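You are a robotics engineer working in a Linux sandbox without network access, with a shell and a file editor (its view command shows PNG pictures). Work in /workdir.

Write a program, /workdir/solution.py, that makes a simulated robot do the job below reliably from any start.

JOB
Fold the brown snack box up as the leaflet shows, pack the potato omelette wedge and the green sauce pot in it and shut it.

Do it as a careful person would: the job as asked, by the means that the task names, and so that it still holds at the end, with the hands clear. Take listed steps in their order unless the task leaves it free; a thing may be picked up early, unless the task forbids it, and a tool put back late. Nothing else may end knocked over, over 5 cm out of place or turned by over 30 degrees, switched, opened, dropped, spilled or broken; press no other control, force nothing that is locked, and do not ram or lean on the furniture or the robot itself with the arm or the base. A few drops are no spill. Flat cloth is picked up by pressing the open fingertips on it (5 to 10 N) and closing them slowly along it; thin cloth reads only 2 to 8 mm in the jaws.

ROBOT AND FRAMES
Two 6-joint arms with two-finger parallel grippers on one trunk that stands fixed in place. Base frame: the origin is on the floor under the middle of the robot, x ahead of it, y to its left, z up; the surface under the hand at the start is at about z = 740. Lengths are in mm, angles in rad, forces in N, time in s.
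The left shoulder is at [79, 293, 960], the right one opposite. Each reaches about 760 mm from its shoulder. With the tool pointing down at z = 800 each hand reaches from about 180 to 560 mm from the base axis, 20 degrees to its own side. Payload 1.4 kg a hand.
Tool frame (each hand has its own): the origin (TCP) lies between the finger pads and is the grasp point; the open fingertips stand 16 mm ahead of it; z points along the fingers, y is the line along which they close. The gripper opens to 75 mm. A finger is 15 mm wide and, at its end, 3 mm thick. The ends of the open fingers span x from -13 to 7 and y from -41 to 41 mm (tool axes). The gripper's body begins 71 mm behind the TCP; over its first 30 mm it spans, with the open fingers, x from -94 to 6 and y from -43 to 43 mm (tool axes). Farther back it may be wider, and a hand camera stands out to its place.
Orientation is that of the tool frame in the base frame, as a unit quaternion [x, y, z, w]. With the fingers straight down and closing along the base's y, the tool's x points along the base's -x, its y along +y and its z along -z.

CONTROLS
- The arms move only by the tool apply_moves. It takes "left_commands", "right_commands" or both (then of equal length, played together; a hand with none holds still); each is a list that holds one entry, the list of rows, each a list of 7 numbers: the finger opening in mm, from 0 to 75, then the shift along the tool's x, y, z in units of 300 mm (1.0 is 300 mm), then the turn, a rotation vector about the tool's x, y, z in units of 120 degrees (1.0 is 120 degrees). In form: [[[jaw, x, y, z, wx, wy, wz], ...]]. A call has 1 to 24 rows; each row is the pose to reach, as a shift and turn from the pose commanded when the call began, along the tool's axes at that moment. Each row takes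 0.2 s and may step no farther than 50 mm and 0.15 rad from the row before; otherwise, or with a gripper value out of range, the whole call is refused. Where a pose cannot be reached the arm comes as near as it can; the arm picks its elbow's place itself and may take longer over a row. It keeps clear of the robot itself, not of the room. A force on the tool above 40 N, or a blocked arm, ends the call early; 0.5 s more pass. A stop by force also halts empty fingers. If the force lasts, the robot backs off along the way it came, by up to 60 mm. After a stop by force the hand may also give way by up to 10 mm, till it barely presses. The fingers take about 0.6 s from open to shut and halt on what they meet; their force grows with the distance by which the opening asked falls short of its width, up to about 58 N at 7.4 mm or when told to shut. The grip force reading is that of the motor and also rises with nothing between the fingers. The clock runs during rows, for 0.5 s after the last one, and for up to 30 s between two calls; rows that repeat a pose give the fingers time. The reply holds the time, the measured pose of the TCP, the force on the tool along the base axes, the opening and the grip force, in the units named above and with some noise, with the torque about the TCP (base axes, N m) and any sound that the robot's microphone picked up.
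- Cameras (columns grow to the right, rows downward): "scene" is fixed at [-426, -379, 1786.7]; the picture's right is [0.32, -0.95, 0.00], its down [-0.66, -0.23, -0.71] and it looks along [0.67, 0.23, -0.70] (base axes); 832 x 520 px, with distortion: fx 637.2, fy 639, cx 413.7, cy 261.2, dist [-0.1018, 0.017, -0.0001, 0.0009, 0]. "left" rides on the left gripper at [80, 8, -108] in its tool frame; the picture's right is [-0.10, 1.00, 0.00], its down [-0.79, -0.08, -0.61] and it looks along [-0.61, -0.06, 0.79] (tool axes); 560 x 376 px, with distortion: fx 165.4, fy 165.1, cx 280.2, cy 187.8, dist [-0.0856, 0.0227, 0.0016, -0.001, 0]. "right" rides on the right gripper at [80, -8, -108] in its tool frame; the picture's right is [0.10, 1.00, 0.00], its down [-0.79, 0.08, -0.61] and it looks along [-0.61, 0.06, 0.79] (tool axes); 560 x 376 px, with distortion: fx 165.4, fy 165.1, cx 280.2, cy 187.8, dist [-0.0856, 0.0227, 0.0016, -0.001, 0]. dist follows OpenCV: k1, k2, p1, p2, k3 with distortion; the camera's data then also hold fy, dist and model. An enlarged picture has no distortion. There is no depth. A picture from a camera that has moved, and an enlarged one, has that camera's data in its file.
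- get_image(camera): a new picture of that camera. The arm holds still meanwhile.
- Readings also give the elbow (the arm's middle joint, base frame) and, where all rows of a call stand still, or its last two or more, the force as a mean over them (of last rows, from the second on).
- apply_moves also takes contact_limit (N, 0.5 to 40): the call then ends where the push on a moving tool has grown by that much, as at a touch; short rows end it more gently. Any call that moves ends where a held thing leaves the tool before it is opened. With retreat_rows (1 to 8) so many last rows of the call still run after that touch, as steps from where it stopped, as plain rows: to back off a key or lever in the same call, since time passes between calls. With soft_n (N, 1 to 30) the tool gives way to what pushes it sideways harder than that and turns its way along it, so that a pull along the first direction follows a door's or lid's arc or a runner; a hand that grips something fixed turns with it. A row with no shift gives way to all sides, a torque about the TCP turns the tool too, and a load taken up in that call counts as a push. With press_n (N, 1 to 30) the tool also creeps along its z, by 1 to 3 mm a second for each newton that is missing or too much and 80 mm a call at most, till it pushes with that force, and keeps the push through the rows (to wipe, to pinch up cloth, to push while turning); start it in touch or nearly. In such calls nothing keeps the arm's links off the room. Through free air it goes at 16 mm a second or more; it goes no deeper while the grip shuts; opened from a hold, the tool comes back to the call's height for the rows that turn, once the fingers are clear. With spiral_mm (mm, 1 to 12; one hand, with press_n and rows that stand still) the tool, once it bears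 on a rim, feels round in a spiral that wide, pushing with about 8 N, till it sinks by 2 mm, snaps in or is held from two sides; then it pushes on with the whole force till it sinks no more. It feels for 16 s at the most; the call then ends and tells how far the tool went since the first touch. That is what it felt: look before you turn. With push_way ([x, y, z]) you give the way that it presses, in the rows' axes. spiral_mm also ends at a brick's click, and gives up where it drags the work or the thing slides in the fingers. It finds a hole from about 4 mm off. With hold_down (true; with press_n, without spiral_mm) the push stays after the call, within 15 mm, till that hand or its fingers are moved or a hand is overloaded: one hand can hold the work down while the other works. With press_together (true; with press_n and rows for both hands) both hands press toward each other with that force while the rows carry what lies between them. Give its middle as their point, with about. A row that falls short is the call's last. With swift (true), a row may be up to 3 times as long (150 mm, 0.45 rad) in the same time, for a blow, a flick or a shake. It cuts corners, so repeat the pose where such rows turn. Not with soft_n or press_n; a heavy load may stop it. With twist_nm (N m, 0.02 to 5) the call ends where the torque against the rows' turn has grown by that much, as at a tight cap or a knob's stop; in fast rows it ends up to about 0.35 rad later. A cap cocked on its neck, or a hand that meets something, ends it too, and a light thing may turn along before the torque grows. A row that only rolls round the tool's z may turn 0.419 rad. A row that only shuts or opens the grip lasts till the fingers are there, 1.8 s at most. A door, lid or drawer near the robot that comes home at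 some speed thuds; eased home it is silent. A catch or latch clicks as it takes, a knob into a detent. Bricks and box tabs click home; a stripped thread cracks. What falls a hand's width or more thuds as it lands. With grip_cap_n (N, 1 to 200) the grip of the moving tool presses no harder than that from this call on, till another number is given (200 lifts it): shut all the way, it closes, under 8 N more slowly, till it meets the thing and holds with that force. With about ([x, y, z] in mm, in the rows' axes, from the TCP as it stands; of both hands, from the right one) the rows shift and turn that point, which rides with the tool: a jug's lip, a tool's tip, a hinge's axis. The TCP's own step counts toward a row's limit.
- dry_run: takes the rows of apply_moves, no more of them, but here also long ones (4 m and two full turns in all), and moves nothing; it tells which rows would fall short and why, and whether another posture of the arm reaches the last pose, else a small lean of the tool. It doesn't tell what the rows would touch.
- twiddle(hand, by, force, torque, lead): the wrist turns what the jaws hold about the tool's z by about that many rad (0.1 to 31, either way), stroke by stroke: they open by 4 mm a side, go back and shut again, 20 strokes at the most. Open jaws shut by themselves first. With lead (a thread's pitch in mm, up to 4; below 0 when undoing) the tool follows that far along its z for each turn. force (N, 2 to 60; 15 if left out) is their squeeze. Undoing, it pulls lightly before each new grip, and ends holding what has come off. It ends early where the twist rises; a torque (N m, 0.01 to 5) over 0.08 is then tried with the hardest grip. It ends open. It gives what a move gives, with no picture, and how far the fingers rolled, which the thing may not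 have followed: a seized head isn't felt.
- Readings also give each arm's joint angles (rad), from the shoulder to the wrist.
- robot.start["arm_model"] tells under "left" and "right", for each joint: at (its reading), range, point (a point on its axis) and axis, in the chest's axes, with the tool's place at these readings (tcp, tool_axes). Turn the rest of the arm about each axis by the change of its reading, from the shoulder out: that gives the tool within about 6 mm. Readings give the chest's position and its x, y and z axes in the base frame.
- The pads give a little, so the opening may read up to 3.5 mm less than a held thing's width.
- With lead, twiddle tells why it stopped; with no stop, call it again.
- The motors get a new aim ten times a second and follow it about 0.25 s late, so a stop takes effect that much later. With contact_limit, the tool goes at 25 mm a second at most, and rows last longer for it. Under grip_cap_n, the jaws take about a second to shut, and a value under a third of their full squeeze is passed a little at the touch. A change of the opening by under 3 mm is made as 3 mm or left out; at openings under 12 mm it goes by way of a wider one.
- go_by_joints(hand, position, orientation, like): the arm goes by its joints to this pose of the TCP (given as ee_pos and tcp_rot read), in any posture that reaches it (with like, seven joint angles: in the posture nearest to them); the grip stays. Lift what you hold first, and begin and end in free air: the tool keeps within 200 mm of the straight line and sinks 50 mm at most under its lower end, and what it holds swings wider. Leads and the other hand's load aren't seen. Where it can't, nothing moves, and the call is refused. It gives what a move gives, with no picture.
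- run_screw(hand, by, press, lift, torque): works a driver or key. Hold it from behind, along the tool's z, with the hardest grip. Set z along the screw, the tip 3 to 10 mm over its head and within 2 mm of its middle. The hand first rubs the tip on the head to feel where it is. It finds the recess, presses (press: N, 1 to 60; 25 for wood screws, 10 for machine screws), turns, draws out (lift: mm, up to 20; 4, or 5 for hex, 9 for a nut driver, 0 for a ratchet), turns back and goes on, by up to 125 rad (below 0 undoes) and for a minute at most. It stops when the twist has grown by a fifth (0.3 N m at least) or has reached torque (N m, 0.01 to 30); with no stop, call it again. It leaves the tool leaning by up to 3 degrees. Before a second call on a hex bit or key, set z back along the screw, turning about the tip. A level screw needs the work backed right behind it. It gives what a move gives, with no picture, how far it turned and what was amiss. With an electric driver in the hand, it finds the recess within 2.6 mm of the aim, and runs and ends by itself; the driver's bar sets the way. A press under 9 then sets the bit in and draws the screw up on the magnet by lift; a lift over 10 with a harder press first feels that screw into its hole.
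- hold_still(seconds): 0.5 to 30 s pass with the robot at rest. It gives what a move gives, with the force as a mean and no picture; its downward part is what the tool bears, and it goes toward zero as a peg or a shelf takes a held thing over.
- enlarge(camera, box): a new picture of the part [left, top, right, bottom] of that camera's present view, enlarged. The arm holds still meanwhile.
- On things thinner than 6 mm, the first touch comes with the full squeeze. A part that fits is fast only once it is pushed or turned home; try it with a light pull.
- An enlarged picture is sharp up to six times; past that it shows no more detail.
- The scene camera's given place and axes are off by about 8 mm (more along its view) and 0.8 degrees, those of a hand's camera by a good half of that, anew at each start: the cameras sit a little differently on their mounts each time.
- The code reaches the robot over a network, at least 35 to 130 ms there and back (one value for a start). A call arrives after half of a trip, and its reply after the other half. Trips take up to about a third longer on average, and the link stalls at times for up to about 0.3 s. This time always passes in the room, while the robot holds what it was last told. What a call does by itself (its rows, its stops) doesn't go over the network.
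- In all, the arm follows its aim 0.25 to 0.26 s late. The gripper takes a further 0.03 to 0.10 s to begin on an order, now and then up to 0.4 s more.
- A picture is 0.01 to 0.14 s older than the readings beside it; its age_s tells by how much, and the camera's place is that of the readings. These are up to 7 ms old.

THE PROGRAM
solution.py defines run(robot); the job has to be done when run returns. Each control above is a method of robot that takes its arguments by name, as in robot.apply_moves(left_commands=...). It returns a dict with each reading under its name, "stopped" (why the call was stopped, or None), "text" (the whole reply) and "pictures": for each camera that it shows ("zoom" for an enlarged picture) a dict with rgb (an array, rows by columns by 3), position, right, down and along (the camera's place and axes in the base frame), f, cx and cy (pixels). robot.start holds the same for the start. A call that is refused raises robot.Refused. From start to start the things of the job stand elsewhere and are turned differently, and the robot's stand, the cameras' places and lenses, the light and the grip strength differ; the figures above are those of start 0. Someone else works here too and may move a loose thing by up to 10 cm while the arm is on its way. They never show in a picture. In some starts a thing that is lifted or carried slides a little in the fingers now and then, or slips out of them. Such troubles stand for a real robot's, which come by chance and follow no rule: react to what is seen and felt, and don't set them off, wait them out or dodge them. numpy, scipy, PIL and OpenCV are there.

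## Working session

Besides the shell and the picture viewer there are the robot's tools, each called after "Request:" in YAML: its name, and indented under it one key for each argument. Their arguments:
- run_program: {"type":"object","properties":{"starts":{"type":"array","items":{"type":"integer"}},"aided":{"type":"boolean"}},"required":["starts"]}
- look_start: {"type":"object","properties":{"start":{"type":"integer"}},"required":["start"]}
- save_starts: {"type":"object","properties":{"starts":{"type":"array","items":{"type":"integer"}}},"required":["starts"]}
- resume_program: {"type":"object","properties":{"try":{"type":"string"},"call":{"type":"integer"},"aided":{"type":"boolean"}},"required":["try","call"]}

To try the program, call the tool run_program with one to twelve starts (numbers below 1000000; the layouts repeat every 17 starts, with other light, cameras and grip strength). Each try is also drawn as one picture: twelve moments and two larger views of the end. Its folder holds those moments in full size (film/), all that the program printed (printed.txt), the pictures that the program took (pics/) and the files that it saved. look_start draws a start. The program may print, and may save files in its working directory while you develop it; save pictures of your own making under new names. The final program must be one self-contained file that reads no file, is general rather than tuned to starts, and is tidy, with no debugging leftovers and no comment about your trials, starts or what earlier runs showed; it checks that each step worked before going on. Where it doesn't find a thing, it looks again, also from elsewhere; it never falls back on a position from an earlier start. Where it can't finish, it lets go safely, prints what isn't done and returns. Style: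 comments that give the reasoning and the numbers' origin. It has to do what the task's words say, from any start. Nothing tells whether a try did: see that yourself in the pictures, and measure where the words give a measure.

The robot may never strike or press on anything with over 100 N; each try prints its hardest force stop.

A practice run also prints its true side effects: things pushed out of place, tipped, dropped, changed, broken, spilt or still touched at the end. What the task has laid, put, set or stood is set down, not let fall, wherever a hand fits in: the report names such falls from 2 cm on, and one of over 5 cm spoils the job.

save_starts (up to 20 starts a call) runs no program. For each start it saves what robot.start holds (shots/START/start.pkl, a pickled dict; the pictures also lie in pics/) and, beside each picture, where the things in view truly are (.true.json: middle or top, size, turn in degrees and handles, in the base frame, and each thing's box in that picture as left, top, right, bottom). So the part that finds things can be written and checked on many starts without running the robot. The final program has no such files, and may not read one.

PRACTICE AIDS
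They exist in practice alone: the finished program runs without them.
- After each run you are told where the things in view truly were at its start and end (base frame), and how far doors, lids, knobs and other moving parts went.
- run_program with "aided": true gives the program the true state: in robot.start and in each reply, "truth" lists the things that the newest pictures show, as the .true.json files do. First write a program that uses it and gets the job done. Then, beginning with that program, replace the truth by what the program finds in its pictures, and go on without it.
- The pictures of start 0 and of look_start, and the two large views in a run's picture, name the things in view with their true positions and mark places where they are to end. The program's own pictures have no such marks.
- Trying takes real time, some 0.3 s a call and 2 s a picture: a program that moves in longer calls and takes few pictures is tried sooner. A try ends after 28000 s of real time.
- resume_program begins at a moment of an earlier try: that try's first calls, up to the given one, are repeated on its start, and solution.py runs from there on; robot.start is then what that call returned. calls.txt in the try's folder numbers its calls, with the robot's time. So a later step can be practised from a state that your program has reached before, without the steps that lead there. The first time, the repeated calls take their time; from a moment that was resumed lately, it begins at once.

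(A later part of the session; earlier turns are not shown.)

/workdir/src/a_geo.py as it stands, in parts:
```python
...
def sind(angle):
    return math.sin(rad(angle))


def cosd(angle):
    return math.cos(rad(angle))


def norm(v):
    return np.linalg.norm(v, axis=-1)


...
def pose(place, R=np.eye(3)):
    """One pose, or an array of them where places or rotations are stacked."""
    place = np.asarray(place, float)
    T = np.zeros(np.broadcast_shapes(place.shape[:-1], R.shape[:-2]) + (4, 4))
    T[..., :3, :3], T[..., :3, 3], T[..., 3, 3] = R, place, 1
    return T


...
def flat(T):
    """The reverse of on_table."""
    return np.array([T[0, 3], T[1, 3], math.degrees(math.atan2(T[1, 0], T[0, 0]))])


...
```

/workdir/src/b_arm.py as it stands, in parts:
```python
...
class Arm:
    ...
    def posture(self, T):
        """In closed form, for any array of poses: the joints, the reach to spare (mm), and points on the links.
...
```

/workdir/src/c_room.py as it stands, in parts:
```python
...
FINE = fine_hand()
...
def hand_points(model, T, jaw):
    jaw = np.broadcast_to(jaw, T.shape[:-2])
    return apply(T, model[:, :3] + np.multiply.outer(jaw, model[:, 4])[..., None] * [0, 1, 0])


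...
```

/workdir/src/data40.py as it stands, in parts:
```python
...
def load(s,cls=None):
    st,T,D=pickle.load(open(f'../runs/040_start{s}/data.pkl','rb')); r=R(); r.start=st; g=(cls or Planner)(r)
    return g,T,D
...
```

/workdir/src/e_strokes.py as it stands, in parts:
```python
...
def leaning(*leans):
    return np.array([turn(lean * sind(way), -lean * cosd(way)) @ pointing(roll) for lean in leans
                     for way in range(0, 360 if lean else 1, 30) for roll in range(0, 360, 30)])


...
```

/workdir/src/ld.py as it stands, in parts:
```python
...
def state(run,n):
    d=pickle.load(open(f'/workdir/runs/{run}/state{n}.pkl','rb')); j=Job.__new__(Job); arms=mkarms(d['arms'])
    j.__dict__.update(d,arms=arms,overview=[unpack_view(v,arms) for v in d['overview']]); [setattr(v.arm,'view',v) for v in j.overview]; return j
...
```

```bash
cd /workdir/src; cat dry.py; cat x_aid.py; cat ld.py; sed -n 95,192p a_geo.py
```

```text
# offline: the whole job on a kinematic stand-in, with every step assumed to work
import sys,time,pickle,traceback
for f in ('a_geo','b_arm','c_room','d_eyes','e_strokes','f_hands','g_job'): exec(compile(open(f+'.py').read(),f+'.py','exec'))
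from scipy.spatial.transform import Rotation
np.set_printoptions(precision=1,suppress=True,linewidth=200)
LAY=pickle.load(open('lay40.pkl','rb')); VERB=int(__import__('os').environ.get('V',0))
class Fake:
    def __init__(s,k):
        s.start=pickle.load(open(f'../shots/{k}/start.pkl','rb')); s.o=dict(s.start,text=''); s.a={h:Arm(h,s.start) for h in HANDS}; s.n=0; s.t=0; s.pics=0
    def apply_moves(s,**kw):
        s.n+=1; s.o=dict(s.o,stopped=None,text='heard click click'); s.t+=.6+.2*len(kw.get('left_commands',kw.get('right_commands'))[0])
        for h in HANDS:
            if h+'_commands' in kw:
                r=kw[h+'_commands'][0][-1]; a=s.g.arms[h=='right']; T=a.nominal(a.q_aim)[0]@inv(TIP)
                s.o[h+'_ee_pos']=T[:3,3].tolist(); s.o[h+'_tcp_rot']=Rotation.from_matrix(T[:3,:3]).as_quat().tolist()
                if 'grip_cap_n' in kw: s.w={8:52,4:41 if 'take_up' in [f.name for f in traceback.extract_stack()] else 6,25:6,15:2}.get(kw['grip_cap_n'],0),h
                s.o[h+'_opening']=max(r[0],s.w[0] if s.w[1]==h else 0); s.o[h+'_joint angles']=np.insert(a.q_aim,2,0).tolist()
        return s.o
    w=0,''
    class Refused(Exception): pass
    def go_by_joints(s,**k): return s.o
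    def hold_still(s,seconds): s.t+=seconds; return s.o
class Stuck(Exception): pass
class Dry(Job):
    def snap(s,arm): s.robot.pics+=1; return arm.view.moved(arm.aim)
    def follow(s,*a): pass
    def measure(s,views,ranges):
        K=sum(s.telling(v,list(ranges)) for v in views)+np.eye(len(ranges))/64
        if VERB or np.diag(np.linalg.inv(K)).max()>9: print('  view',list(ranges),len(views),np.sqrt(np.diag(np.linalg.inv(K))).round(2).tolist())
    def prepare(s):
        for arm in sorted(s.arms,key=lambda arm:-arm.side*arm.aim[1,3]): s.travel(arm,s.raised(arm,arm.q[0]),75); s.go_home(arm)
        s.__dict__.update(pickle.loads(pickle.dumps(LAY[s.k]))); s.log=[]; s.prepared=True
        for a in s.arms: a.view=View(s.robot.start['pictures'][a.name],Arm(a.name,s.robot.start),a); a.view.arm=a
    def recover(s):
        if not s.log[-1].startswith('rake'): raise Stuck('setback')
        s.set_back=False
    def rake(s,name): s.log.append('rake'+name[0]); super().rake(name)
    def find_thing(s,name,v,mid,*a): s.things[name]=shift(s.things[name],2*(mid-s.things[name][:3,3])*(sys._getframe(1).f_code.co_name=='rake'))
    def tow(s,*a): super().tow(*a); s.log.append('t')
    def drag(s,goal): super().drag(goal); s.log.append('D'+str(flat(s.box).round().astype(int).tolist()).replace(' ',''))
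    def park(s,name,b): super().park(name,b); s.log.append(f'P{name[0]}'+str(flat(s.things[name])[:2].round().astype(int).tolist()).replace(' ',''))
    def arrange(s,*d):
        t=time.time(); p=super().arrange(*d); f=sys._getframe(1); s.log.append(f"{f.f_code.co_name.replace('fold_','')}{f.f_locals.get('name','')[-2:]}:{p.arm.name[0].upper()}{p.room:.0f}"+(f'({time.time()-t:.0f}s)' if time.time()-t>6 else '')); return p
    def take_up(s,arm,name,grip,h): s.log.append(f'{name}:{arm.name[0].upper()}{lean(grip):.0f}'); super().take_up(arm,name,grip,h)
def agreement(v,e,grid): return np.where(grid[...,0]*(1 if abs(G.edge[0][1])>.3 else 0)+grid[...,1]>(940 if abs(G.edge[0][1])>.3 else 330),1,-1).astype('f4')
if __name__=='__main__':
  for k in sys.argv[1:]:
    t=time.time(); r=Fake(int(k)); G=r.g=Dry(r); G.k=int(k)
    try: G.work(); end=G.not_done() or 'OK'
    except Stuck as e: end='STUCK '+str(e)
    except Exception: traceback.print_exc(); end='ERR'
    print(k,end,flat(LAY[G.k]['box']).round(),'calls',r.n,'pics',r.pics,'sim',round(r.t),'cpu',round(time.time()-t),'\n   ',*G.log,flush=True)

# ---- dev hook
import pickle,sys,time,traceback,base64,os
np.set_printoptions(precision=1,suppress=True,linewidth=200)
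SHORT={'right ear':'ear-','left ear':'ear+','right side wall':'wall-','left side wall':'wall+','front wall':'front','wall top':'top','inner wall':'inner','back wall':'back','lid':'lid','lid flap':'flap'}
LOG=open('log.txt','w'); REC=[]; CFG=globals().get('CFG',{})
def log(*a): print(*a,file=LOG,flush=True)
def fa(A): return ' '.join(f'{n}={A[n]:.0f}' for n in CREASES if n in A and abs(A[n])>.6)
class Spy:
    def __init__(s,r): s.r=r; s.start=r.start; s.Refused=r.Refused; s.n=0; s.T={}; s.A={}; s.t=0; s.see(r.start)
    def see(s,o):
        s.t=o.get('time',s.t); T={t['name'].replace('brown snack box ','').replace('brown snack ',''):t for t in o.get('truth',[])}; s.T.update(T)
        s.A.update({SHORT[n]:t['now'] for n,t in T.items() if n in SHORT and 'now' in t}); s.last=o
    def __getattr__(s,k):
        def f(**kw):
            s.n+=1; o=getattr(s.r,k)(**kw); s.see(o); h=[l for l in o['text'].split('\n') if 'heard' in l]
            if o.get('stopped') or h: log('   !',s.n,o.get('stopped'),*h)
            if 'out of reach' in o['text']: log('   !',s.n,*[l for l in o['text'].split('\n') if 'out of reach' in l])
            return o
        return f
    told={}
    def news(s):
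        d={n:a for n,a in s.A.items() if abs(a-s.told.get(n,0))>.9}; s.told={**s.told,**d}; return ' '.join(f'{n}={a:.0f}' for n,a in d.items())
    def tbox(s):
        b=s.T.get('box'); return f"[{b['centre'][0]:.0f} {b['centre'][1]:.0f} {(b['yaw']+360)%360-180:.0f} t{b.get('tilt',0):.0f}]" if b else ''
def pack_view(v):
    d=dict(v.__dict__); d['arm']=v.arm.name; d.pop('colours'); return d
def pack_arm(a): return dict(a.__dict__,view=None)
_Job=Job
class Job(_Job):
    def snap(s,arm):
        v=super().snap(arm); v.png=cv2.imencode('.png',s.robot.last['pictures'][arm.name]['rgb'])[1]; v.n=s.robot.n; return v
    def go_together(s,paths,**k):
        super().go_together(paths,**k); f=sys._getframe(1)
        while f.f_code.co_name in('go','move'): f=f.f_back
        if f.f_code.co_name!='travel' and s.box is not None:
            for a in paths: log(f'    {s.robot.n} {f.f_code.co_name}',a.name[0],s.tips_in_box(a).round(),'err',((a.tips()-a.aim)[:3,3]@s.box[:3,:3]).round(),f'jaw {a.opening:.0f} |',s.robot.news(),s.robot.tbox())
    ranges=None
    def measure(s,views,ranges):
        s.ranges=ranges; s.before=s.state(),s.spread.copy(); super().measure(views,ranges); s.ranges=None
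    def follow(s,views,*a):
        x,P=s.before if s.ranges is not None else(s.state(),s.spread.copy()); r=super().follow(views,*a); A=s.robot.A
        REC.append(dict(n=s.robot.n,step=s.title,ranges=s.ranges,args=a,x=x,P=P,views=[pack_view(v) for v in views],A=dict(A),T=pickle.loads(pickle.dumps(s.robot.T)),after=s.state(),card=[a.card for a in s.arms],things=dict(s.things),r=r))
        bad={n:f'{s.angles[n]:.0f}/{A[n]:.0f}' for n in A if abs(s.angles[n]-A[n])>4}
        log(f'  {s.robot.n} see',list(s.ranges or[]),len(views),'%d/%d'%tuple(r),flat(s.box),s.robot.tbox(),bad or'',''if A else fa(s.angles))
        if CFG.get('angles'): s.angles={**s.angles,**A}
        return r
    def find_thing(s,name,views,*a):
        r=super().find_thing(name,views,*a); t=[t for n,t in s.robot.T.items() if name in n.split()]
        REC.append(dict(n=s.robot.n,thing=name,args=a,x=s.state(),views=[pack_view(v) for v in views] if len(views)<3 else[],T=t,card=[a.card for a in s.arms],r=r))
        log(f'  {s.robot.n} {name} {r:.2f}',flat(s.things[name]) if name in s.things else None,*[(np.round(q['centre']),round(q['yaw'])) for q in t]); return r
    title='prepare'
    def next_step(s):
        r=super().next_step(); s.title=r and ' '.join([r[0].__name__,*r[1:]]); log(f'== {s.robot.n} t{s.robot.t:.0f}',s.title,'|',fa(s.angles),'| true',fa(s.robot.A)); s.steps.append(s.title)
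        d={k:v for k,v in s.__dict__.items() if k not in('robot','overview','arms')}; d['arms']=[pack_arm(a) for a in s.arms]; d['overview']=[pack_view(v) for v in s.overview]
        pickle.dump(d,open(f'state{s.robot.n}.pkl','wb'))
        if s.title and s.title.startswith(CFG.get('stop','#')): return None
        return r
    def arrange(s,*d):
        t=time.process_time(); p=super().arrange(*d); log(f'  plan {p.arm.name} room {p.room:.0f} cpu {time.process_time()-t:.0f}',*[f'z{P[1,:3,2]}x{P[1,:3,0]}' for P in p.paths]); return p
    def recover(s): log('  RECOVER'); s.steps.append('!'); super().recover()
def unpack_view(d,arms):
    v=View.__new__(View); v.__dict__.update(d); v.arm=arms[d['arm']=='right']; v.colours=colours_of(cv2.imdecode(d['png'],1)); return v
def run(robot):
    r=Spy(robot)
    if 'state' in CFG:
        if not isinstance(CFG['state'],str): CFG['state']=min(['/workdir/runs/%s/state%d.pkl'%x for x in CFG['state']],key=lambda p:sum(norm(a['q']-np.array(robot.start[a['name']+'_joint angles'])[JOINTS]) for a in pickle.load(open(p,'rb'))['arms']))
        d=pickle.load(open(CFG['state'],'rb')); job=Job.__new__(Job); arms=[Arm.__new__(Arm) for _ in HANDS]
        for a,x in zip(arms,d['arms']): a.__dict__.update(x)
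        job.__dict__.update({**dict(prepared=True,set_back=False,unsure={},tries=collections.Counter()),**d},robot=r,arms=arms,overview=[unpack_view(v,arms) for v in d['overview']]); [setattr(v.arm,'view',v) for v in job.overview]; r.n=int(CFG['state'].split('state')[-1][:-4]); r.A=dict(job.angles) if r.T else{}
    else: job=Job(r)
    job.steps=[]
    try: finish(job)
    except Exception: log(traceback.format_exc()); print(traceback.format_exc()[-500:])
    finally:
        pickle.dump(([pack_arm(a) for a in job.arms],REC),open('rec.pkl','wb'))
        print(f't{r.t:.0f} n{r.n}',','.join(str(t).replace('fold_ear','').replace('fold','F').replace('lift','L').replace(' ','') for t in job.steps))
# offline access to a run's states and records
import sys,pickle,time,glob
for f in ('a_geo','b_arm','c_room','d_eyes','e_strokes','f_hands','g_job'): exec(compile(open(f'/workdir/src/{f}.py').read(),f+'.py','exec'))
np.set_printoptions(precision=1,suppress=True,linewidth=200)
def mkarms(ds):
    arms=[Arm.__new__(Arm) for _ in HANDS]
    for a,x in zip(arms,ds): a.__dict__.update(x)
    return arms
def unpack_view(d,arms):
    v=View.__new__(View); v.__dict__.update(d); v.arm=arms[d['arm']=='right']; v.rgb=cv2.imdecode(d['png'],1); v.colours=colours_of(v.rgb); return v
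def state(run,n):
    d=pickle.load(open(f'/workdir/runs/{run}/state{n}.pkl','rb')); j=Job.__new__(Job); arms=mkarms(d['arms'])
    j.__dict__.update(d,arms=arms,overview=[unpack_view(v,arms) for v in d['overview']]); [setattr(v.arm,'view',v) for v in j.overview]; return j
def records(run): return pickle.load(open(f'/workdir/runs/{run}/rec.pkl','rb'))
def replay(armd,r):
    j=Job.__new__(Job); j.arms=mkarms(armd); j.things=dict(r.get('things',{})); j.set_state(r['x'].copy())
    if 'P' in r: j.spread=r['P'].copy()
    for a,c in zip(j.arms,r['card']): a.card=c
    return j,[unpack_view(v,j.arms) for v in r['views']]
def draw(j,v,angles=None,scale=2):
    im=cv2.resize(np.clip(v.rgb*1.0,0,255).astype('u1')[...,::-1],None,fx=scale,fy=scale,interpolation=cv2.INTER_CUBIC); A=angles or j.angles
    P=apply(inv(v.camera())@j.box,folded(panel_frames(A),EDGE_PANEL,np.c_[EDGES[:,2:4],np.full(len(EDGES),.8)]))
    for p in v.pixels(P[P[:,2]>15]): cv2.circle(im,tuple(np.rint((p+.5)*scale).astype(int).tolist()),1,(255,0,0),-1)
    for p in silhouette(v,j.box,A)[2]: cv2.circle(im,tuple(np.rint((p+.5)*scale).astype(int).tolist()),1,(0,0,255),-1)
    return im

def apply(T, points):
    return np.asarray(points, float) @ np.swapaxes(T[..., :3, :3], -1, -2) + (
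        T[:3, 3] if T.ndim == 2 else T[..., None, :3, 3])


def shift(T, by):
    T = T.copy()
    T[..., :3, 3] += by
    return T


def about(point, vector):
    R = rot(vector)
    return pose(point - R @ np.asarray(point, float), R)


def between(A, B, part):
    R = A[:3, :3] @ rot(rot_vector(A[:3, :3].T @ B[:3, :3]) * part)
    return pose(A[:3, 3] + (B[:3, 3] - A[:3, 3]) * part, R)


def distance(A, B):
    """The shift (mm) and the turn (rad) between two poses."""
    return norm(A[:3, 3] - B[:3, 3]), norm(rot_vector(A[:3, :3].T @ B[:3, :3]))


# ------------------------------------------------------------------ the box and the things
# Box frame: origin under the middle of the floor, y toward the front wall, z up.
# The outlines are the die-cut's, measured on the flat blank.

CARD = 1.6


def mirrored(*half):
    return list(half) + [(-x, y) for x, y in half[::-1]]


def sided(sign, *corners):
    return [(sign * x, y) for x, y in corners][::sign]


# name: (parent, a point on the crease, direction away from the crease, outline anticlockwise)
WALL = (81, -59.6), (142.6, -59.6), (142.6, 59.6), (81, 59.6)
EAR = (82.5, 59.6), (141.2, 59.6), (141.2, 99.5), (131.5, 118.8), (82.5, 118.8)
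PANELS = {
    'floor': (None, None, None, mirrored((81, -62), (81, 62))),
    'wall+': ('floor', (81, 0), (1, 0), sided(1, *WALL)),
    'wall-': ('floor', (-81, 0), (-1, 0), sided(-1, *WALL)),
    'ear+': ('wall+', (0, 59.6), (0, 1), sided(1, *EAR)),
    'ear-': ('wall-', (0, 59.6), (0, 1), sided(-1, *EAR)),
    'front': ('floor', (0, 62), (0, 1), mirrored((82, 62), (82, 124))),
    'top': ('front', (0, 124), (0, 1), mirrored((78.7, 124), (78.7, 129))),
    'inner': ('top', (0, 129), (0, 1), mirrored((78.5, 129), (75.5, 188.2))),
    'back': ('floor', (0, -62), (0, -1), mirrored((80.6, -124), (80.6, -62))),
    'lid': ('back', (0, -124), (0, -1), mirrored((77.2, -241), (77.2, -124))),
    'flap': ('lid', (0, -241), (0, -1), mirrored((61.4, -294.6), (73.1, -241))),
}
NAMES = list(PANELS)
CREASES = NAMES[1:]
OUTLINES = {name: np.array(panel[3], float) for name, panel in PANELS.items()}

# Footprints in each thing's own frame. The pot is 54 across its lid; the wedge is a sector of
# radius 75 and 38 degrees whose origin is its centre of weight, 47 from the point.
HEIGHT = {'pot': 25, 'wedge': 24}
FOOTPRINT = {
    'pot': np.array([(27 * cosd(a), 27 * sind(a), 0) for a in range(0, 360, 20)]),
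    'wedge': np.array([(-47, 0, 0)] + [(75 * cosd(a) - 47, 75 * sind(a), 0) for a in (-19, -9, 0, 9, 19)]),
}


def panel_frames(angles):
    """For each panel, the pose that takes it from the flat blank to its folded place."""
    frames = {'floor': np.eye(4)}
    for name in CREASES:
        parent, point, (dx, dy), _ = PANELS[name]
        frames[name] = frames[parent] @ about([*point, CARD / 2], np.array([dy, -dx, 0]) * rad(angles.get(name, 0)))
    return frames


def panel_corners(angles):
    frames = panel_frames(angles)
    return [apply(frames[name], np.c_[xy, np.full(len(xy), CARD / 2)]) for name, xy in OUTLINES.items()]


def panel_distance(name, frame, points):
    local = apply(inv(frame), points)
    beside = np.maximum(np.maximum(OUTLINES[name].min(0) - local[..., :2], local[..., :2] - OUTLINES[name].max(0)), 0)
    return np.sqrt((beside ** 2).sum(-1) + (local[..., 2] - CARD / 2) ** 2) - CARD / 2


def crease_frame(name):
    """A frame on the middle of a crease of the flat blank, x across the panel; and the panel's width."""
    _, point, across, _ = PANELS[name]
    middle = OUTLINES[name].mean(0)
    origin = middle + np.dot(point - middle, across) * np.array(across)
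    return pose([*origin, 0], axes(UP, [*across, 0])), ((OUTLINES[name] - origin) @ across).max()
```

```bash
cd /workdir/src; export OMP_NUM_THREADS=1; cat > t.py <<'E'
from ld import *
LAY=pickle.load(open('lay40.pkl','rb'))
for k in range(17):
    L=LAY[k]; out=[]
    for n,T in L['things'].items():
        d=T[:2,3]-[79,293]; d2=T[:2,3]-[79,-293]
        out.append(f"{n} {flat(T).round()} rL {norm(d):.0f} rR {norm(d2):.0f}"+(f" axis-radial {(flat(T)[2]-math.degrees(math.atan2(d[1],d[0]))+180)%360-180:.0f}" if n=='wedge' else ''))
    print(k,flat(L['box']).round(),*out)
j=state('056_start17',395); arm=j.arms[0]
for z in (10,20):
  for leans in (36,46,50,54,58,61,65):
    R=leaning(leans); best=0
    for r in range(640,780,4):
        T=pose([79+r*cosd(-18),293+r*sind(-18),740+z],R)
        X=hand_points(FINE,T,0); ok=(arm.posture(T)[1]>3)&(((X[...,2]-FINE[:,3])[:,FINE[:,2]<-20].min(1))>742)
        if ok.any(): best=r; b=R[ok][0]
    print(z,leans,best,b[:,2].round(2).tolist(),b[:,0].round(2).tolist())
E
python t.py
```

```text
0 [400. -16. -41.] pot [532. 132.   0.] rL 481 rR 621 wedge [ 676.   24. -156.] rL 655 rR 676 axis-radial -132
1 [ 303. -105.  -69.] pot [440.  64.   0.] rL 428 rR 508 wedge [560.  44.  42.] rL 542 rR 587 axis-radial 69
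2 [ 467. -155.    8.] pot [440.  64.   0.] rL 428 rR 508 wedge [560. 144. 123.] rL 504 rR 650 axis-radial 140
3 [342. -60. -61.] pot [404.  92.   0.] rL 382 rR 504 wedge [568.  -8.  90.] rL 574 rR 566 axis-radial 122
4 [ 395. -249.  -48.] pot [412.  72.   0.] rL 400 rR 494 wedge [ 584.  -12. -108.] rL 590 rR 578 axis-radial -77
5 [ 437. -143.  -75.] pot [636. 192.   0.] rL 566 rR 739 wedge [ 700.  -64. -147.] rL 716 rR 662 axis-radial -117
6 [ 429. -130.  -12.] pot [680. -60.   0.] rL 697 rR 645 wedge [712.  76. -57.] rL 669 rR 733 axis-radial -38
7 [ 391. -200.  -18.] pot [432.  80.   0.] rL 412 rR 514 wedge [480. 212.  57.] rL 409 rR 645 axis-radial 68
8 [ 434. -108.   -3.] pot [396. 128.   0.] rL 357 rR 527 wedge [ 544.  152. -171.] rL 486 rR 644 axis-radial -154
9 [ 355. -132.  -10.] pot [496. 132.   0.] rL 447 rR 595 wedge [ 596.    4. -132.] rL 592 rR 596 axis-radial -103
10 [ 412. -144.  -29.] pot [468. 136.   0.] rL 419 rR 579 wedge [648. 100.  42.] rL 601 rR 692 axis-radial 61
11 [ 346. -170.  -29.] pot [352.  32.   0.] rL 378 rR 424 wedge [ 572. -108.   84.] rL 635 rR 527 axis-radial 123
12 [ 258. -148.  -79.] pot [344. 100.   0.] rL 328 rR 474 wedge [600.  32. 180.] rL 583 rR 614 axis-radial -153
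13 [331. -86. -44.] pot [696.  96.   0.] rL 648 rR 729 wedge [524.  88.  15.] rL 490 rR 586 axis-radial 40
14 [ 398. -208.  -35.] pot [388. 168.   0.] rL 333 rR 555 wedge [568. 116.  57.] rL 520 rR 637 axis-radial 77
15 [386. -56. -26.] pot [620. -80.   0.] rL 657 rR 581 wedge [496. 204.  96.] rL 426 rR 649 axis-radial 108
16 [448. -51. -15.] pot [636. 100.   0.] rL 589 rR 682 wedge [536. 160. -48.] rL 476 rR 643 axis-radial -32
10 36 656 [0.59, 0.0, -0.81] [-0.0, -1.0, -0.0]
10 46 688 [0.72, 0.0, -0.69] [-0.0, -1.0, -0.0]
10 50 696 [0.77, 0.0, -0.64] [-0.0, -1.0, -0.0]
10 54 708 [0.81, 0.0, -0.59] [-0.0, -1.0, -0.0]
10 58 716 [0.85, 0.0, -0.53] [-0.0, -1.0, -0.0]
10 61 720 [0.87, 0.0, -0.48] [-0.0, -1.0, -0.0]
10 65 724 [0.91, 0.0, -0.42] [-0.0, -1.0, -0.0]
20 36 656 [0.59, 0.0, -0.81] [-0.0, -1.0, -0.0]
20 46 688 [0.72, 0.0, -0.69] [-0.0, -1.0, -0.0]
20 50 700 [0.77, 0.0, -0.64] [-0.0, -1.0, -0.0]
20 54 708 [0.81, 0.0, -0.59] [-0.0, -1.0, -0.0]
20 58 716 [0.85, 0.0, -0.53] [-0.0, -1.0, -0.0]
20 61 720 [0.87, 0.0, -0.48] [-0.0, -1.0, -0.0]
20 65 728 [0.91, 0.0, -0.42] [-0.0, -1.0, -0.0]
```

```bash
cd /workdir; grep -n '^==' runs/056_start17/log.txt | cut -c1-110 | tail -22; ./lg 056_start17 395 440 150 | head -60
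```

```text
73:== 130 t298 lift wall- | wall+=93 ear+=-19 ear-=1 inner=16 | true wall+=92 ear+=-18 inner=16
88:== 149 t342 lift wall- | wall+=93 wall-=5 ear+=-18 inner=16 | true wall+=92 wall-=5 ear+=-18 inner=16
97:== 161 t370 fold wall- | wall+=93 wall-=17 ear+=-18 inner=16 | true wall+=91 wall-=17 ear+=-18 inner=16
115:== 188 t436 fold_ear ear+ | wall+=93 wall-=92 ear+=-18 ear-=-13 inner=16 | true wall+=92 wall-=91 ear+=-18
128:== 208 t487 fold_ear ear- | wall+=89 wall-=92 ear+=95 ear-=-13 top=1 inner=16 | true wall+=88 wall-=91 ear
141:== 228 t540 fold_front | wall+=89 wall-=89 ear+=95 ear-=97 top=1 inner=16 | true wall+=88 wall-=88 ear+=94
178:== 276 t634 lift flap | wall+=90 wall-=90 ear+=90 ear-=90 front=90 top=88 inner=92 | true wall+=90 wall-=9
187:== 286 t664 lift flap | wall+=90 wall-=90 ear+=90 ear-=90 front=90 top=88 inner=92 flap=2 | true wall+=90 
196:== 296 t695 fold flap | wall+=91 wall-=91 ear+=90 ear-=90 front=91 top=88 inner=92 flap=14 | true wall+=90
208:== 314 t742 raise_lid | wall+=92 wall-=90 ear+=90 ear-=90 front=92 top=88 inner=92 flap=106 | true wall+=9
234:== 359 t841 pack pot | wall+=92 wall-=90 ear+=90 ear-=90 front=94 top=88 inner=92 back=62 lid=11 flap=106 
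242:== 379 t870 pack pot | wall+=93 wall-=90 ear+=90 ear-=90 front=94 top=88 inner=92 back=62 lid=12 flap=106 
257:== 395 t903 pack wedge | wall+=93 wall-=90 ear+=90 ear-=90 front=94 top=88 inner=92 back=61 lid=12 flap=10
267:== 417 t939 pack wedge | wall+=93 wall-=90 ear+=90 ear-=90 front=94 top=87 inner=92 back=61 lid=12 flap=10
277:== 439 t979 pack wedge | wall+=93 wall-=90 ear+=90 ear-=90 front=94 top=87 inner=92 back=61 lid=12 flap=10
287:== 461 t1018 pack wedge | wall+=93 wall-=90 ear+=90 ear-=91 front=94 top=87 inner=92 back=61 lid=12 flap=1
299:== 510 t1084 pack wedge | wall+=93 wall-=90 ear+=89 ear-=91 front=94 top=87 inner=92 back=61 lid=12 flap=1
308:== 531 t1114 pack wedge | wall+=93 wall-=90 ear+=89 ear-=91 front=94 top=87 inner=92 back=61 lid=12 flap=1
317:== 552 t1144 pack wedge | wall+=93 wall-=90 ear+=89 ear-=91 front=94 top=87 inner=92 back=61 lid=13 flap=1
326:== 573 t1173 pack wedge | wall+=93 wall-=90 ear+=89 ear-=91 front=94 top=87 inner=92 back=61 lid=13 flap=1
327:== 573 t1173 pack wedge | wall+=93 wall-=90 ear+=89 ear-=91 front=94 top=87 inner=92 back=61 lid=13 flap=1
328:== 573 t1173 pack wedge | wall+=93 wall-=90 ear+=89 ear-=91 front=94 top=87 inner=92 back=61 lid=13 flap=1
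 395 see [] 1 131/141 [422.2 -58.2 -19.5] [425 -60 -19] {'front': '94/90'} 
 395 pot 0.83 [387.7 -47.7 0 ] (array([394., -48., 754]), -28)
== 395 t903 pack wedge | wall+=93 wall-=90 ear+=90 ear-=90 front=94 top=88 inner=92 back=61 lid=12 flap=106
 397 wedge 0.88 [681.5 21 -153 ] (array([696., 27., 752]), -152)
 398 rake l [212 165 23] err [-3 2 -2] jaw 0 | [425 -60 -19]
 399 rake l [115 173 73] err [-1 1 -2] jaw 0 | [425 -60 -19]
 400 wedge 0.84 [685.3 17.3 -159 ] (array([701., 23., 752]), -158)
 RECOVER
 401 let_go l [115 173 73] err [-1 1 -2] jaw 0 | [425 -60 -19]
 402 withdraw l [116 172 151] err [-0 0 -4] jaw 0 | [425 -60 -19]
 417 see [] 6 1342/1499 [420.8 -60.6 -19.3] [425 -60 -19] {'front': '94/90'} 
 417 wedge 0.60 [680 20 -162] (array([701., 23., 752]), -158)
== 417 t939 pack wedge | wall+=93 wall-=90 ear+=90 ear-=90 front=94 top=87 inner=92 back=61 lid=12 flap=106
 419 wedge 0.88 [686 18.5 -159 ] (array([701., 23., 752]), -158)
 420 rake l [213 161 22] err [-5 -1 -3] jaw 0 | [425 -60 -19]
 421 rake l [118 172 72] err [-1 1 -3] jaw 0 | [425 -60 -19]
 422 wedge 0.81 [679.4 -2.9 156 ] (array([697., -6., 752]), 154)
 RECOVER
 423 let_go l [118 172 72] err [-1 1 -3] jaw 0 | [425 -60 -19]
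 424 withdraw l [120 172 152] err [2 1 -3] jaw 0 | [425 -60 -19]
 439 see [] 6 1325/1490 [421.1 -60.7 -19.3] [425 -60 -19] {'lid': '12/8', 'front': '94/90'} 
 439 wedge 0.61 [676 0 150] (array([697., -6., 752]), 154)
== 439 t979 pack wedge | wall+=93 wall-=90 ear+=90 ear-=90 front=94 top=87 inner=92 back=61 lid=12 flap=106
```

```bash
cd /workdir; ./lg 056_start33 298 372 170 | cut -c1-170 | head -80
```

```text
 298 see ['wall-', 'ear-'] 2 395/407 [383.5 -59.3 -31.5] [389 -59 -31] 
== 298 t672 fold_front | wall+=89 wall-=89 ear+=95 ear-=97 top=1 inner=17
 301 see [] 1 143/149 [383.1 -58.8 -31.4] [389 -59 -31] 
 302 grip_wall r [78 -38 32] err [-4 -3 -5] jaw 1 | wall+=89 [385 -57 -31]
 303 tow r [96 -17 38] err [-2 -1 1] jaw 1 | wall+=87 [399 -60 -20 t2]
 304 let_go r [79 -37 38] err [-1 1 1] jaw 30 | [400 -60 -19]
 305 withdraw r [90 -67 109] err [-1 -1 -3] jaw 30 | [400 -60 -19]
 306 see [] 1 149/156 [393.3 -60.1 -19.5] [400 -60 -19] 
 plan left room 15 cpu 6 z[0 -0.7 -0.7]x[-1 0 -0] z[-0.3 0.6 -0.8]x[0.4 -0.7 -0.6] z[-0.3 0.5 -0.8]x[0 -0.9 -0.5]
 308 see [] 1 113/127 [393.6 -61.2 -19.5] [400 -60 -19] 
 309 press r [-3 -52 1] err [-3 -7 -4] jaw 50 | [400 -60 -19]
 311 see [] 1 191/203 [395.1 -59.8 -19.3] [400 -60 -19] 
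 312 fold_front l [-37 178 1] err [-2 1 -2] jaw 0 | [400 -60 -19]
 313 fold_front l [-37 124 80] err [-2 -1 -0] jaw 50 | front=49 top=9 inner=31 [400 -60 -19]
 314 fold_front l [-35 58 83] err [-0 -5 2] jaw 50 | front=90 top=14 inner=47 [400 -60 -19]
 315 fold_front l [-31 58 38] err [4 -9 7] jaw 27 | wall-=89 ear-=90 top=13 wall+=89 inner=140 ear+=90 [400 -60 -19]
 316 fold_front l [-31 56 38] err [4 -4 7] jaw 13 | top=29 inner=134 [400 -60 -19]
 317 fold_front l [-31 58 38] err [4 -1 7] jaw 6 | top=52 inner=127 [400 -60 -19]
 318 let_up r [-4 -50 8] err [-3 -3 -5] jaw 50 | top=53 [400 -60 -19]
 319 withdraw r [9 -76 89] err [0 -1 2] jaw 50 | inner=126 [400 -60 -19]
 321 see [] 1 103/106 [392.9 -60.7 -19.1] [400 -60 -19] 
 322 press_ridge r [63 59 69] err [-1 1 2] jaw 0 | [400 -60 -19]
 323 press_ridge l [-28 60 38] err [5 -1 7] jaw 6 | [400 -60 -19]
 324 press_ridge r [62 58 65] err [-2 -0 -2] jaw 0 | top=54 inner=125 [400 -60 -19]
 325 press_ridge r [63 56 63] err [-1 0 -4] jaw 0 | [400 -61 -19]
 326 press_ridge r [62 55 61] err [-2 -1 -6] jaw 0 | [400 -61 -19]
 327 press_ridge r [63 50 58] err [-1 -6 -9] jaw 0 | top=55 [400 -61 -19]
 ! 328 stopped in row 3 (right hand): the force on the tool passed its limit at 40 N (the readings are from after the stop); the commanded pose is now the measured one
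 RECOVER
 329 let_go l [-27 59 39] err [-3 -0 -1] jaw 75 | front=88 top=39 inner=110 [406 -56 -20]
 330 withdraw l [-51 59 114] err [-3 0 -2] jaw 75 | [406 -56 -20]
 331 let_go r [58 37 31] err [3 1 -0] jaw 0 | front=87 inner=101 [409 -49 -19]
 332 withdraw r [40 15 106] err [4 2 1] jaw 0 | front=52 top=31 inner=76 ear+=89 [408 -46 -18]
 350 see [] 6 929/1409 [402.8 -47.2 -18.4] [408 -46 -18] {'front': '90/52', 'top': '53/31', 'inner': '126/76'} 
 350 pot 0.66 [636 100 0] (array([644., 100., 752]), -161)
 350 wedge 0.51 [556 176 -75] (array([569., 188., 752]), -76)
 350 see ['front', 'inner'] 6 1369/1403 [403.1 -46.3 -18.4] [408 -46 -18] {'top': '54/31', 'inner': '56/76'} 
 355 see ['front', 'inner'] 2 198/307 [401.9 -46 -18.4] [408 -46 -18] {'top': '54/31', 'inner': '52/76'} 
== 355 t786 fold_front | wall+=90 wall-=89 ear+=89 ear-=90 front=52 top=54 inner=52
 358 see [] 1 139/156 [402.4 -46 -18.2] [408 -46 -18] {'top': '53/31', 'inner': '52/76'} 
 359 grip_wall r [77 -35 33] err [-4 -0 -4] jaw 1 | [404 -46 -18]
 360 tow r [1 -167 36] err [-2 -1 -1] jaw 1 | [321 -124 -43 t1]
 361 let_go r [77 -37 35] err [-1 -3 -2] jaw 30 | [320 -124 -44]
 362 withdraw r [86 -5 111] err [-0 0 -1] jaw 30 | [320 -124 -44]
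 363 see [] 1 132/150 [315.1 -124.1 -44 ] [320 -124 -44] {'top': '53/31', 'inner': '52/75'} 
 plan left room 1 cpu 12 z[0.5 -0.5 -0.7]x[-0.8 -0.3 -0.4] z[-0.3 0.6 -0.8]x[-0.4 0.7 0.6] z[-0.3 0.3 -0.9]x[0 -0.9 -0.3]
 366 see [] 1 156/162 [316 -123.4 -43.7] [320 -124 -44] {'top': '53/31', 'inner': '53/75'} 
 367 press r [4 -46 0] err [4 -1 -5] jaw 50 | [320 -124 -44]
 369 see [] 1 162/170 [315.2 -124.5 -43.9] [320 -124 -44] {'top': '53/31', 'inner': '53/75'} 
 370 fold_front l [-31 73 64] err [4 4 6] jaw 0 | ear-=95 front=57 top=34 inner=82 ear+=96 [320 -124 -44]
 371 fold_front l [-28 54 64] err [7 6 8] jaw 66 | ear-=93 front=39 top=37 wall+=91 inner=85 ear+=88 [320 -124 -44]
 372 fold_front l [-34 69 50] err [1 5 2] jaw 49 | ear-=96 front=34 top=35 inner=89 [320 -124 -44]
```

```bash
cd /workdir; for r in 056_start17 056_start21 056_start27 056_start25 049_start2 049_start3 049_start32; do echo $r; grep -B3 -A1 'press_ridge' runs/$r/log.txt | grep -v 'see\|withdraw\|let_up' | cut -c1-130 | tail -16; done
```

```text
056_start17
    256 press_ridge r [63. 57. 68.] err [-1. -1.  1.] jaw 0 | top=54 inner=126 [399 -64 -20 t0]
    257 press_ridge l [-29.  60.  36.] err [ 4. -1.  4.] jaw 6 |  [399 -64 -20 t0]
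    258 press_ridge r [62. 56. 63.] err [-2. -2. -4.] jaw 0 | inner=125 [399 -64 -20 t0]
    259 press_ridge r [63. 54. 61.] err [-1. -3. -6.] jaw 0 | top=55 [399 -64 -20 t0]
    260 press_ridge r [64. 54. 60.] err [-0. -4. -7.] jaw 0 |  [399 -64 -20 t0]
    261 press_ridge r [63. 54. 59.] err [-1. -5. -8.] jaw 0 |  [399 -64 -20 t0]
    262 press_ridge r [64. 53. 58.] err [-0. -6. -9.] jaw 0 | top=56 inner=124 [399 -64 -20 t0]
    263 press_ridge r [63. 52. 55.] err [ -1.  -8. -12.] jaw 0 | top=72 inner=108 [399 -64 -20 t0]
   ! 264 None heard: click, click
    264 press_ridge r [62. 50. 52.] err [ -2. -12. -15.] jaw 0 | top=91 inner=90 [399 -64 -20 t0]
    265 press_ridge r [64. 58. 65.] err [ 0. -4. -2.] jaw 0 |  [399 -64 -20 t0]
    266 press_ridge l [-29.  60.  35.] err [ 4. -1.  4.] jaw 6 |  [399 -64 -20 t0]
    267 press_ridge r [ 65.  57. 106.] err [ 1. -1. -1.] jaw 0 |  [399 -64 -20 t0]
    269 let_go l [-29.  60.  35.] err [ 4. -1.  4.] jaw 40 | front=90 top=90 [399 -64 -20 t0]
056_start21
    255 press_ridge r [61. 56. 64.] err [-3. -2. -3.] jaw 0 |  [373 -63 -20 t0]
    256 press_ridge l [-27.  59.  37.] err [ 6. -2.  6.] jaw 6 | top=54 inner=125 [373 -63 -20 t0]
    257 press_ridge r [61. 55. 63.] err [-3. -3. -4.] jaw 0 |  [373 -63 -20 t0]
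    258 press_ridge r [61. 55. 62.] err [-3. -3. -5.] jaw 0 |  [373 -63 -20 t0]
    259 press_ridge r [61. 54. 61.] err [-3. -4. -6.] jaw 0 |  [373 -63 -20 t0]
    260 press_ridge r [61. 54. 60.] err [-3. -4. -7.] jaw 0 | top=55 inner=124 [373 -63 -20 t0]
    261 press_ridge r [61. 55. 59.] err [-3. -5. -8.] jaw 0 |  [373 -63 -20 t0]
    262 press_ridge r [61. 54. 58.] err [-3. -5. -9.] jaw 0 |  [373 -63 -20 t0]
   ! 263 None heard: click, click
    263 press_ridge r [60. 53. 55.] err [ -4.  -7. -12.] jaw 0 | top=91 inner=89 [373 -63 -20 t0]
    264 press_ridge r [61. 57. 65.] err [-3. -3. -2.] jaw 0 |  [373 -63 -20 t0]
    265 press_ridge l [-27.  59.  36.] err [ 6. -2.  5.] jaw 6 |  [373 -63 -20 t0]
    266 press_ridge r [ 63.  58. 103.] err [-1.  0. -4.] jaw 0 |  [373 -63 -20 t0]
    268 let_go l [-27.  59.  36.] err [ 6. -2.  5.] jaw 40 | top=90 [373 -64 -20 t0]
056_start27
    221 press_ridge r [62. 58. 67.] err [-2.  0. -0.] jaw 0 |  [362 -124 -32 t1]
    222 press_ridge l [-28.  61.  39.] err [ 5. -1.  8.] jaw 6 |  [362 -124 -32 t0]
    223 press_ridge r [63. 56. 63.] err [-1. -2. -4.] jaw 0 | top=54 inner=125 [362 -124 -32 t0]
    224 press_ridge r [63. 56. 62.] err [-1. -1. -5.] jaw 0 |  [362 -124 -32 t0]
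    225 press_ridge r [64. 55. 61.] err [-0. -2. -6.] jaw 0 |  [362 -124 -32 t0]
    226 press_ridge r [63. 55. 60.] err [-1. -2. -7.] jaw 0 | top=55 [362 -124 -32 t0]
    227 press_ridge r [63. 54. 60.] err [-1. -2. -7.] jaw 0 | inner=124 [362 -124 -32 t0]
    228 press_ridge r [64. 54. 59.] err [-0. -3. -8.] jaw 0 | top=57 inner=123 [362 -124 -32 t0]
   ! 229 None heard: click, click
    229 press_ridge r [64. 53. 56.] err [  0.  -5. -11.] jaw 0 | top=95 inner=85 [362 -124 -32 t0]
    230 press_ridge r [63. 56. 63.] err [-1. -2. -4.] jaw 0 |  [362 -124 -32 t0]
    231 press_ridge l [-27.  61.  37.] err [ 5. -2.  6.] jaw 6 |  [362 -124 -32 t0]
    232 press_ridge r [ 64.  57. 105.] err [ 0. -1. -2.] jaw 0 |  [362 -124 -32 t0]
    234 let_go l [-30.  61.  35.] err [ 2. -1.  3.] jaw 40 | front=90 top=94 [362 -124 -32 t0]
056_start25
    299 press_ridge r [64. 56. 69.] err [ 0. -2.  2.] jaw 0 |  [414 -126 4 t0]
    300 press_ridge l [-31.  59.  40.] err [ 5. -2.  9.] jaw 6 | top=54 inner=126 [414 -126 4 t0]
    301 press_ridge r [64. 54. 63.] err [-0. -4. -4.] jaw 0 |  [414 -126 4 t0]
    302 press_ridge r [63. 54. 62.] err [-1. -5. -5.] jaw 0 | top=54 [414 -126 4 t0]
    303 press_ridge r [64. 53. 61.] err [-0. -6. -6.] jaw 0 | inner=125 [414 -126 4 t0]
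    304 press_ridge r [63. 53. 60.] err [-1. -7. -7.] jaw 0 |  [414 -126 4 t0]
    305 press_ridge r [63. 53. 60.] err [-1. -9. -7.] jaw 0 | top=56 [415 -126 4 t0]
    306 press_ridge r [63. 52. 58.] err [ -1. -11.  -9.] jaw 0 | top=84 inner=96 [415 -126 4 t0]
   ! 307 None heard: click, click
    307 press_ridge r [63. 52. 56.] err [ -1. -13. -11.] jaw 0 | top=97 inner=84 [415 -126 5 t0]
    308 press_ridge r [64. 56. 61.] err [-0. -9. -6.] jaw 0 |  [415 -126 5 t0]
    309 press_ridge l [-30.  59.  39.] err [ 5. -2.  8.] jaw 6 |  [415 -126 5 t0]
    310 press_ridge r [ 63.  56. 105.] err [-1. -2. -2.] jaw 0 |  [415 -126 5 t0]
    312 let_go l [-32.  59.  35.] err [ 3. -2.  4.] jaw 40 | top=95 [415 -126 5 t0]
049_start2
    305 press_ridge r [58. 52. 49.] err [ -6. -10. -18.] jaw 0 |  [444 -126 4 t0]
    306 press_ridge r [58. 52. 47.] err [ -6. -12. -20.] jaw 0 |  [444 -126 4 t0]
    307 press_ridge r [62. 58. 63.] err [-2. -8. -4.] jaw 0 | top=73 inner=105 [445 -125 5 t0]
    308 press_ridge l [-32.  58.  39.] err [ 3. -4.  7.] jaw 6 | inner=107 [445 -125 5 t0]
    309 press_ridge r [ 63.  57. 103.] err [-1. -1. -4.] jaw 0 |  [445 -125 5 t0]
    312 press_ridge r [64. 55. 67.] err [-0. -1.  0.] jaw 0 |  [445 -125 5 t0]
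    313 press_ridge l [-32.  58.  39.] err [ 3. -5.  7.] jaw 6 |  [445 -125 5 t0]
    314 press_ridge r [62. 53. 60.] err [-2. -3. -7.] jaw 0 | top=74 [445 -125 5 t0]
    315 press_ridge r [62. 53. 59.] err [-2. -4. -8.] jaw 0 |  [445 -125 5 t0]
    316 press_ridge r [62. 53. 57.] err [ -2.  -5. -10.] jaw 0 | top=82 inner=98 [445 -125 5 t0]
   ! 317 None heard: click, click
    317 press_ridge r [62. 52. 56.] err [ -2.  -7. -11.] jaw 0 | top=88 inner=92 [445 -125 5 t0]
    318 press_ridge r [62. 55. 61.] err [-2. -5. -6.] jaw 0 |  [445 -125 5 t0]
    319 press_ridge l [-32.  58.  39.] err [ 3. -5.  7.] jaw 6 |  [445 -125 5 t0]
    320 press_ridge r [ 63.  55. 102.] err [-1. -1. -5.] jaw 0 |  [445 -125 5 t0]
    322 let_go l [-31.  58.  39.] err [ 3. -5.  7.] jaw 40 | top=87 [445 -124 5 t0]
049_start3
049_start32
    214 press_ridge r [60. 51. 54.] err [ -4. -10. -13.] jaw 0 |  [359 -65 -20 t0]
    215 press_ridge r [59. 51. 54.] err [ -5. -12. -13.] jaw 0 | top=75 [359 -65 -20 t0]
    216 press_ridge r [63. 57. 64.] err [-1. -8. -3.] jaw 0 | back=-1 inner=108 top=72 wall+=89 [359 -67 -20 t1]
    217 press_ridge l [-34.  61.  34.] err [ 2. -3.  3.] jaw 6 |  [359 -67 -20 t1]
    218 press_ridge r [ 67.  58. 106.] err [ 3. -0. -1.] jaw 0 |  [359 -67 -20 t1]
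    221 press_ridge r [65. 56. 67.] err [ 1. -0.  0.] jaw 0 |  [359 -67 -20 t1]
    222 press_ridge l [-35.  61.  34.] err [ 2. -3.  3.] jaw 6 |  [359 -67 -20 t1]
    223 press_ridge r [63. 53. 61.] err [-1. -3. -6.] jaw 0 | inner=107 top=73 [359 -67 -20 t1]
    224 press_ridge r [63. 53. 61.] err [-1. -5. -6.] jaw 0 |  [359 -67 -20 t1]
    225 press_ridge r [63. 52. 60.] err [-1. -6. -7.] jaw 0 | inner=106 top=74 [359 -67 -20 t1]
   ! 226 None heard: click, click
    226 press_ridge r [63. 52. 58.] err [-1. -8. -9.] jaw 0 | inner=92 top=88 [359 -67 -19 t1]
    227 press_ridge r [63. 55. 62.] err [-1. -6. -5.] jaw 0 |  [359 -67 -19 t1]
    228 press_ridge l [-35.  61.  34.] err [ 2. -3.  3.] jaw 6 |  [359 -67 -19 t1]
    229 press_ridge r [ 65.  56. 104.] err [ 1. -0. -3.] jaw 0 |  [359 -67 -19 t1]
    231 let_go l [-35.  61.  34.] err [ 2. -3.  3.] jaw 40 | top=87 [359 -67 -19 t1]
```

```bash
cd /workdir; ./lg 056_start33 372 470 150 | cut -c1-150 | head -60; for r in 056_start17 056_start21 056_start27 056_start25 049_start2 049_start32; do grep -A12 '^== .*fold_front' runs/$r/log.txt | grep plan | head -1| cut -c1-170; done
```

```text
 372 fold_front l [-34 69 50] err [1 5 2] jaw 49 | ear-=96 front=34 top=35 inner=89 [320 -124 -44]
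 373 fold_front l [-33 74 33] err [2 7 2] jaw 27 | wall-=90 ear-=85 front=14 top=39 inner=110 ear+=92 [320 -124 -44]
 374 fold_front l [-33 63 33] err [2 3 2] jaw 12 | ear-=89 front=18 top=42 inner=114 [320 -124 -44]
 375 fold_front l [-33 59 33] err [2 -0 2] jaw 1 | front=17 [320 -124 -44]
 RECOVER
 376 let_go l [-33 59 33] err [2 -0 2] jaw 1 | [320 -124 -44]
 377 withdraw l [-37 99 49] err [16 -35 -5] jaw 2 | wall-=82 back=-6 lid=4 ear-=87 front=15 top=40 inner=111 [335 -98 -50 t5]
 378 let_go r [5 -27 19] err [6 17 14] jaw 75 | back=-9 lid=6 ear-=85 front=13 wall+=88 [337 -79 -51 t7]
 379 withdraw r [-2 -42 87] err [-2 2 2] jaw 75 | wall-=84 back=-2 lid=-0 front=12 inner=112 [348 -62 -49 t6]
 ! 382 None heard: thud, thud
 395 see [] 6 16/461 [187 -60.9 -35.9] [283 571 -130] {'wall-': '90/50', 'ear-': '90/121', 'front': '90/21', 'top': '54/31', 'inner': '126/75'} 
 395 pot 0.65 [636 100 0] (array([644., 100., 752]), -161)
 395 wedge 0.55 [556 180 -75] (array([569., 188., 752]), -76)
 395 see ['front', 'inner'] 6 17/461 [186.8 -61 -36 ] [283 571 -130] {'wall-': '90/50', 'ear-': '90/121', 'front': '90/21', 'top': '54/31', 'inner': '
 RECOVER
 409 see [] 6 16/458 [187.1 -60.4 -36.1] [283 571 -130] {'wall-': '90/50', 'ear-': '90/121', 'front': '90/21', 'top': '54/31', 'inner': '124/75'} 
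 409 pot 0.65 [636 100 0] (array([644., 100., 752]), -161)
 409 wedge 0.56 [556 180 -75] (array([569., 188., 752]), -76)
 409 see ['front', 'inner'] 6 16/460 [187 -60.5 -36.1] [283 571 -130] {'wall-': '90/50', 'ear-': '90/121', 'front': '89/21', 'top': '54/31', 'inner': 
 RECOVER
 423 see [] 6 16/457 [187.3 -60.2 -36.2] [283 571 -130] {'wall-': '90/50', 'ear-': '90/121', 'front': '89/21', 'top': '54/31', 'inner': '124/75'} 
 423 pot 0.65 [636 100 0] (array([644., 100., 752]), -161)
 423 wedge 0.56 [556 180 -75] (array([569., 188., 752]), -76)
 423 see ['front', 'inner'] 6 16/456 [187.2 -60.3 -36.3] [283 571 -130] {'wall-': '90/50', 'ear-': '90/121', 'front': '89/21', 'top': '54/31', 'inner'
 427 see ['front', 'inner'] 2 0/144 [187.2 -60.3 -36.3] [283 571 -130] {'wall-': '90/50', 'ear-': '90/121', 'front': '76/21', 'top': '54/31', 'inner':
== 427 t932 fold_front | wall+=90 wall-=90 ear+=90 ear-=90 front=76 top=54 inner=60
 429 see [] 1 0/94 [187.2 -60.3 -36.3] [283 571 -130] {'wall-': '90/50', 'ear-': '90/121', 'front': '76/21', 'top': '54/31', 'inner': '60/75'} 
 430 grip_wall r [80 -38 34] err [-1 -3 -3] jaw 0 | wall-=50 lid=-2 ear-=121 front=21 top=31 inner=75 [283 571 -130]
 431 tow r [180 18 37] err [2 -0 0] jaw 0 | [283 571 -130]
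 432 let_go r [80 -38 36] err [2 1 -0] jaw 30 | [283 571 -130]
 433 withdraw r [91 -11 110] err [2 1 -1] jaw 30 | [283 571 -130]
 434 see [] 1 0/149 [348.7 -64.2 -68 ] [283 571 -130] {'wall-': '90/50', 'ear-': '90/121', 'front': '76/21', 'top': '54/31', 'inner': '60/75'} 
 plan right room 1 cpu 18 z[-0.5 -0.2 -0.8]x[0.8 -0.1 -0.5] z[-0.2 0.2 -1 ]x[-0.7 0.7 0.3] z[0.3 0.3 -0.9]x[0 -0.9 -0.3]
 437 see [] 1 0/194 [348.7 -64.2 -68 ] [283 571 -130] {'wall-': '90/50', 'ear-': '90/121', 'front': '76/21', 'top': '54/31', 'inner': '60/75'} 
 438 press l [-24 -50 -3] err [1 -5 -6] jaw 50 | [283 571 -130]
 440 see [] 1 0/206 [348.7 -64.2 -68 ] [283 571 -130] {'wall-': '90/50', 'ear-': '90/121', 'front': '76/21', 'top': '54/31', 'inner': '60/75'} 
 441 fold_front r [34 43 52] err [-1 -2 -3] jaw 0 | [283 571 -130]
 442 fold_front r [33 30 51] err [-2 -10 -2] jaw 66 | [283 571 -130]
 443 fold_front r [36 69 43] err [1 5 -2] jaw 45 | [283 571 -130]
 444 fold_front r [36 77 33] err [1 9 2] jaw 26 | [283 571 -130]
 445 fold_front r [36 57 24] err [1 -2 -8] jaw 12 | [283 571 -130]
 446 fold_front r [35 58 27] err [0 -2 -5] jaw 0 | [283 571 -130]
 RECOVER
 447 let_go l [-22 -45 2] err [3 -0 -1] jaw 75 | [283 571 -130]
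 448 withdraw l [-98 -17 26] err [-1 -0 0] jaw 75 | [283 571 -130]
 449 let_go r [35 58 27] err [0 -2 -4] jaw 0 | [283 571 -130]
 450 withdraw r [23 137 55] err [-1 1 1] jaw 0 | [283 571 -130]
 466 see [] 6 34/539 [199.8 38.8 -34.2] [283 571 -130] {'wall-': '90/50', 'ear-': '90/121', 'front': '89/21', 'top': '54/31', 'inner': '126/75'} 
 466 pot 0.66 [636 100 0] (array([644., 100., 752]), -161)
 466 wedge 0.53 [556 180 -75] (array([569., 188., 752]), -76)
 466 see ['front', 'inner'] 6 42/370 [164.3 66.7 -32.8] [283 571 -130] {'wall-': '90/50', 'ear-': '90/121', 'front': '93/21', 'top': '54/31', 'inner':
  plan left room 15 cpu 4 z[ 0.  -0.7 -0.7]x[-1.  0. -0.] z[-0.3  0.6 -0.8]x[ 0.4 -0.7 -0.6] z[-0.3  0.5 -0.8]x[ 0.  -0.9 -0.5]
  plan left room -1 cpu 6 z[ 0.  -0.7 -0.7]x[-1.  0. -0.] z[-0.3  0.6 -0.8]x[ 0.4 -0.7 -0.6] z[-0.3  0.3 -0.9]x[ 0.  -0.9 -0.3]
  plan left room 5 cpu 7 z[ 0.  -0.7 -0.7]x[-1.  0. -0.] z[-0.3  0.6 -0.8]x[ 0.4 -0.7 -0.6] z[-0.3  0.3 -0.9]x[ 0.  -0.9 -0.3]
  plan left room 13 cpu 7 z[ 0.  -0.7 -0.7]x[-1.  0. -0.] z[ 0.1  0.5 -0.9]x[0.2 0.9 0.5] z[-0.2  0.3 -0.9]x[0.  0.9 0.3]
  plan left room 13 cpu 2 z[ 0.  -0.7 -0.7]x[-1.  0. -0.] z[ 0.1  0.5 -0.9]x[0.2 0.9 0.5] z[-0.2  0.5 -0.9]x[0.  0.9 0.5]
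  plan left room 3 cpu 5 z[ 0.  -0.7 -0.7]x[-1.  0. -0.] z[-0.3  0.6 -0.8]x[ 0.4 -0.7 -0.6] z[-0.2  0.3 -0.9]x[ 0.  -0.9 -0.3]
```

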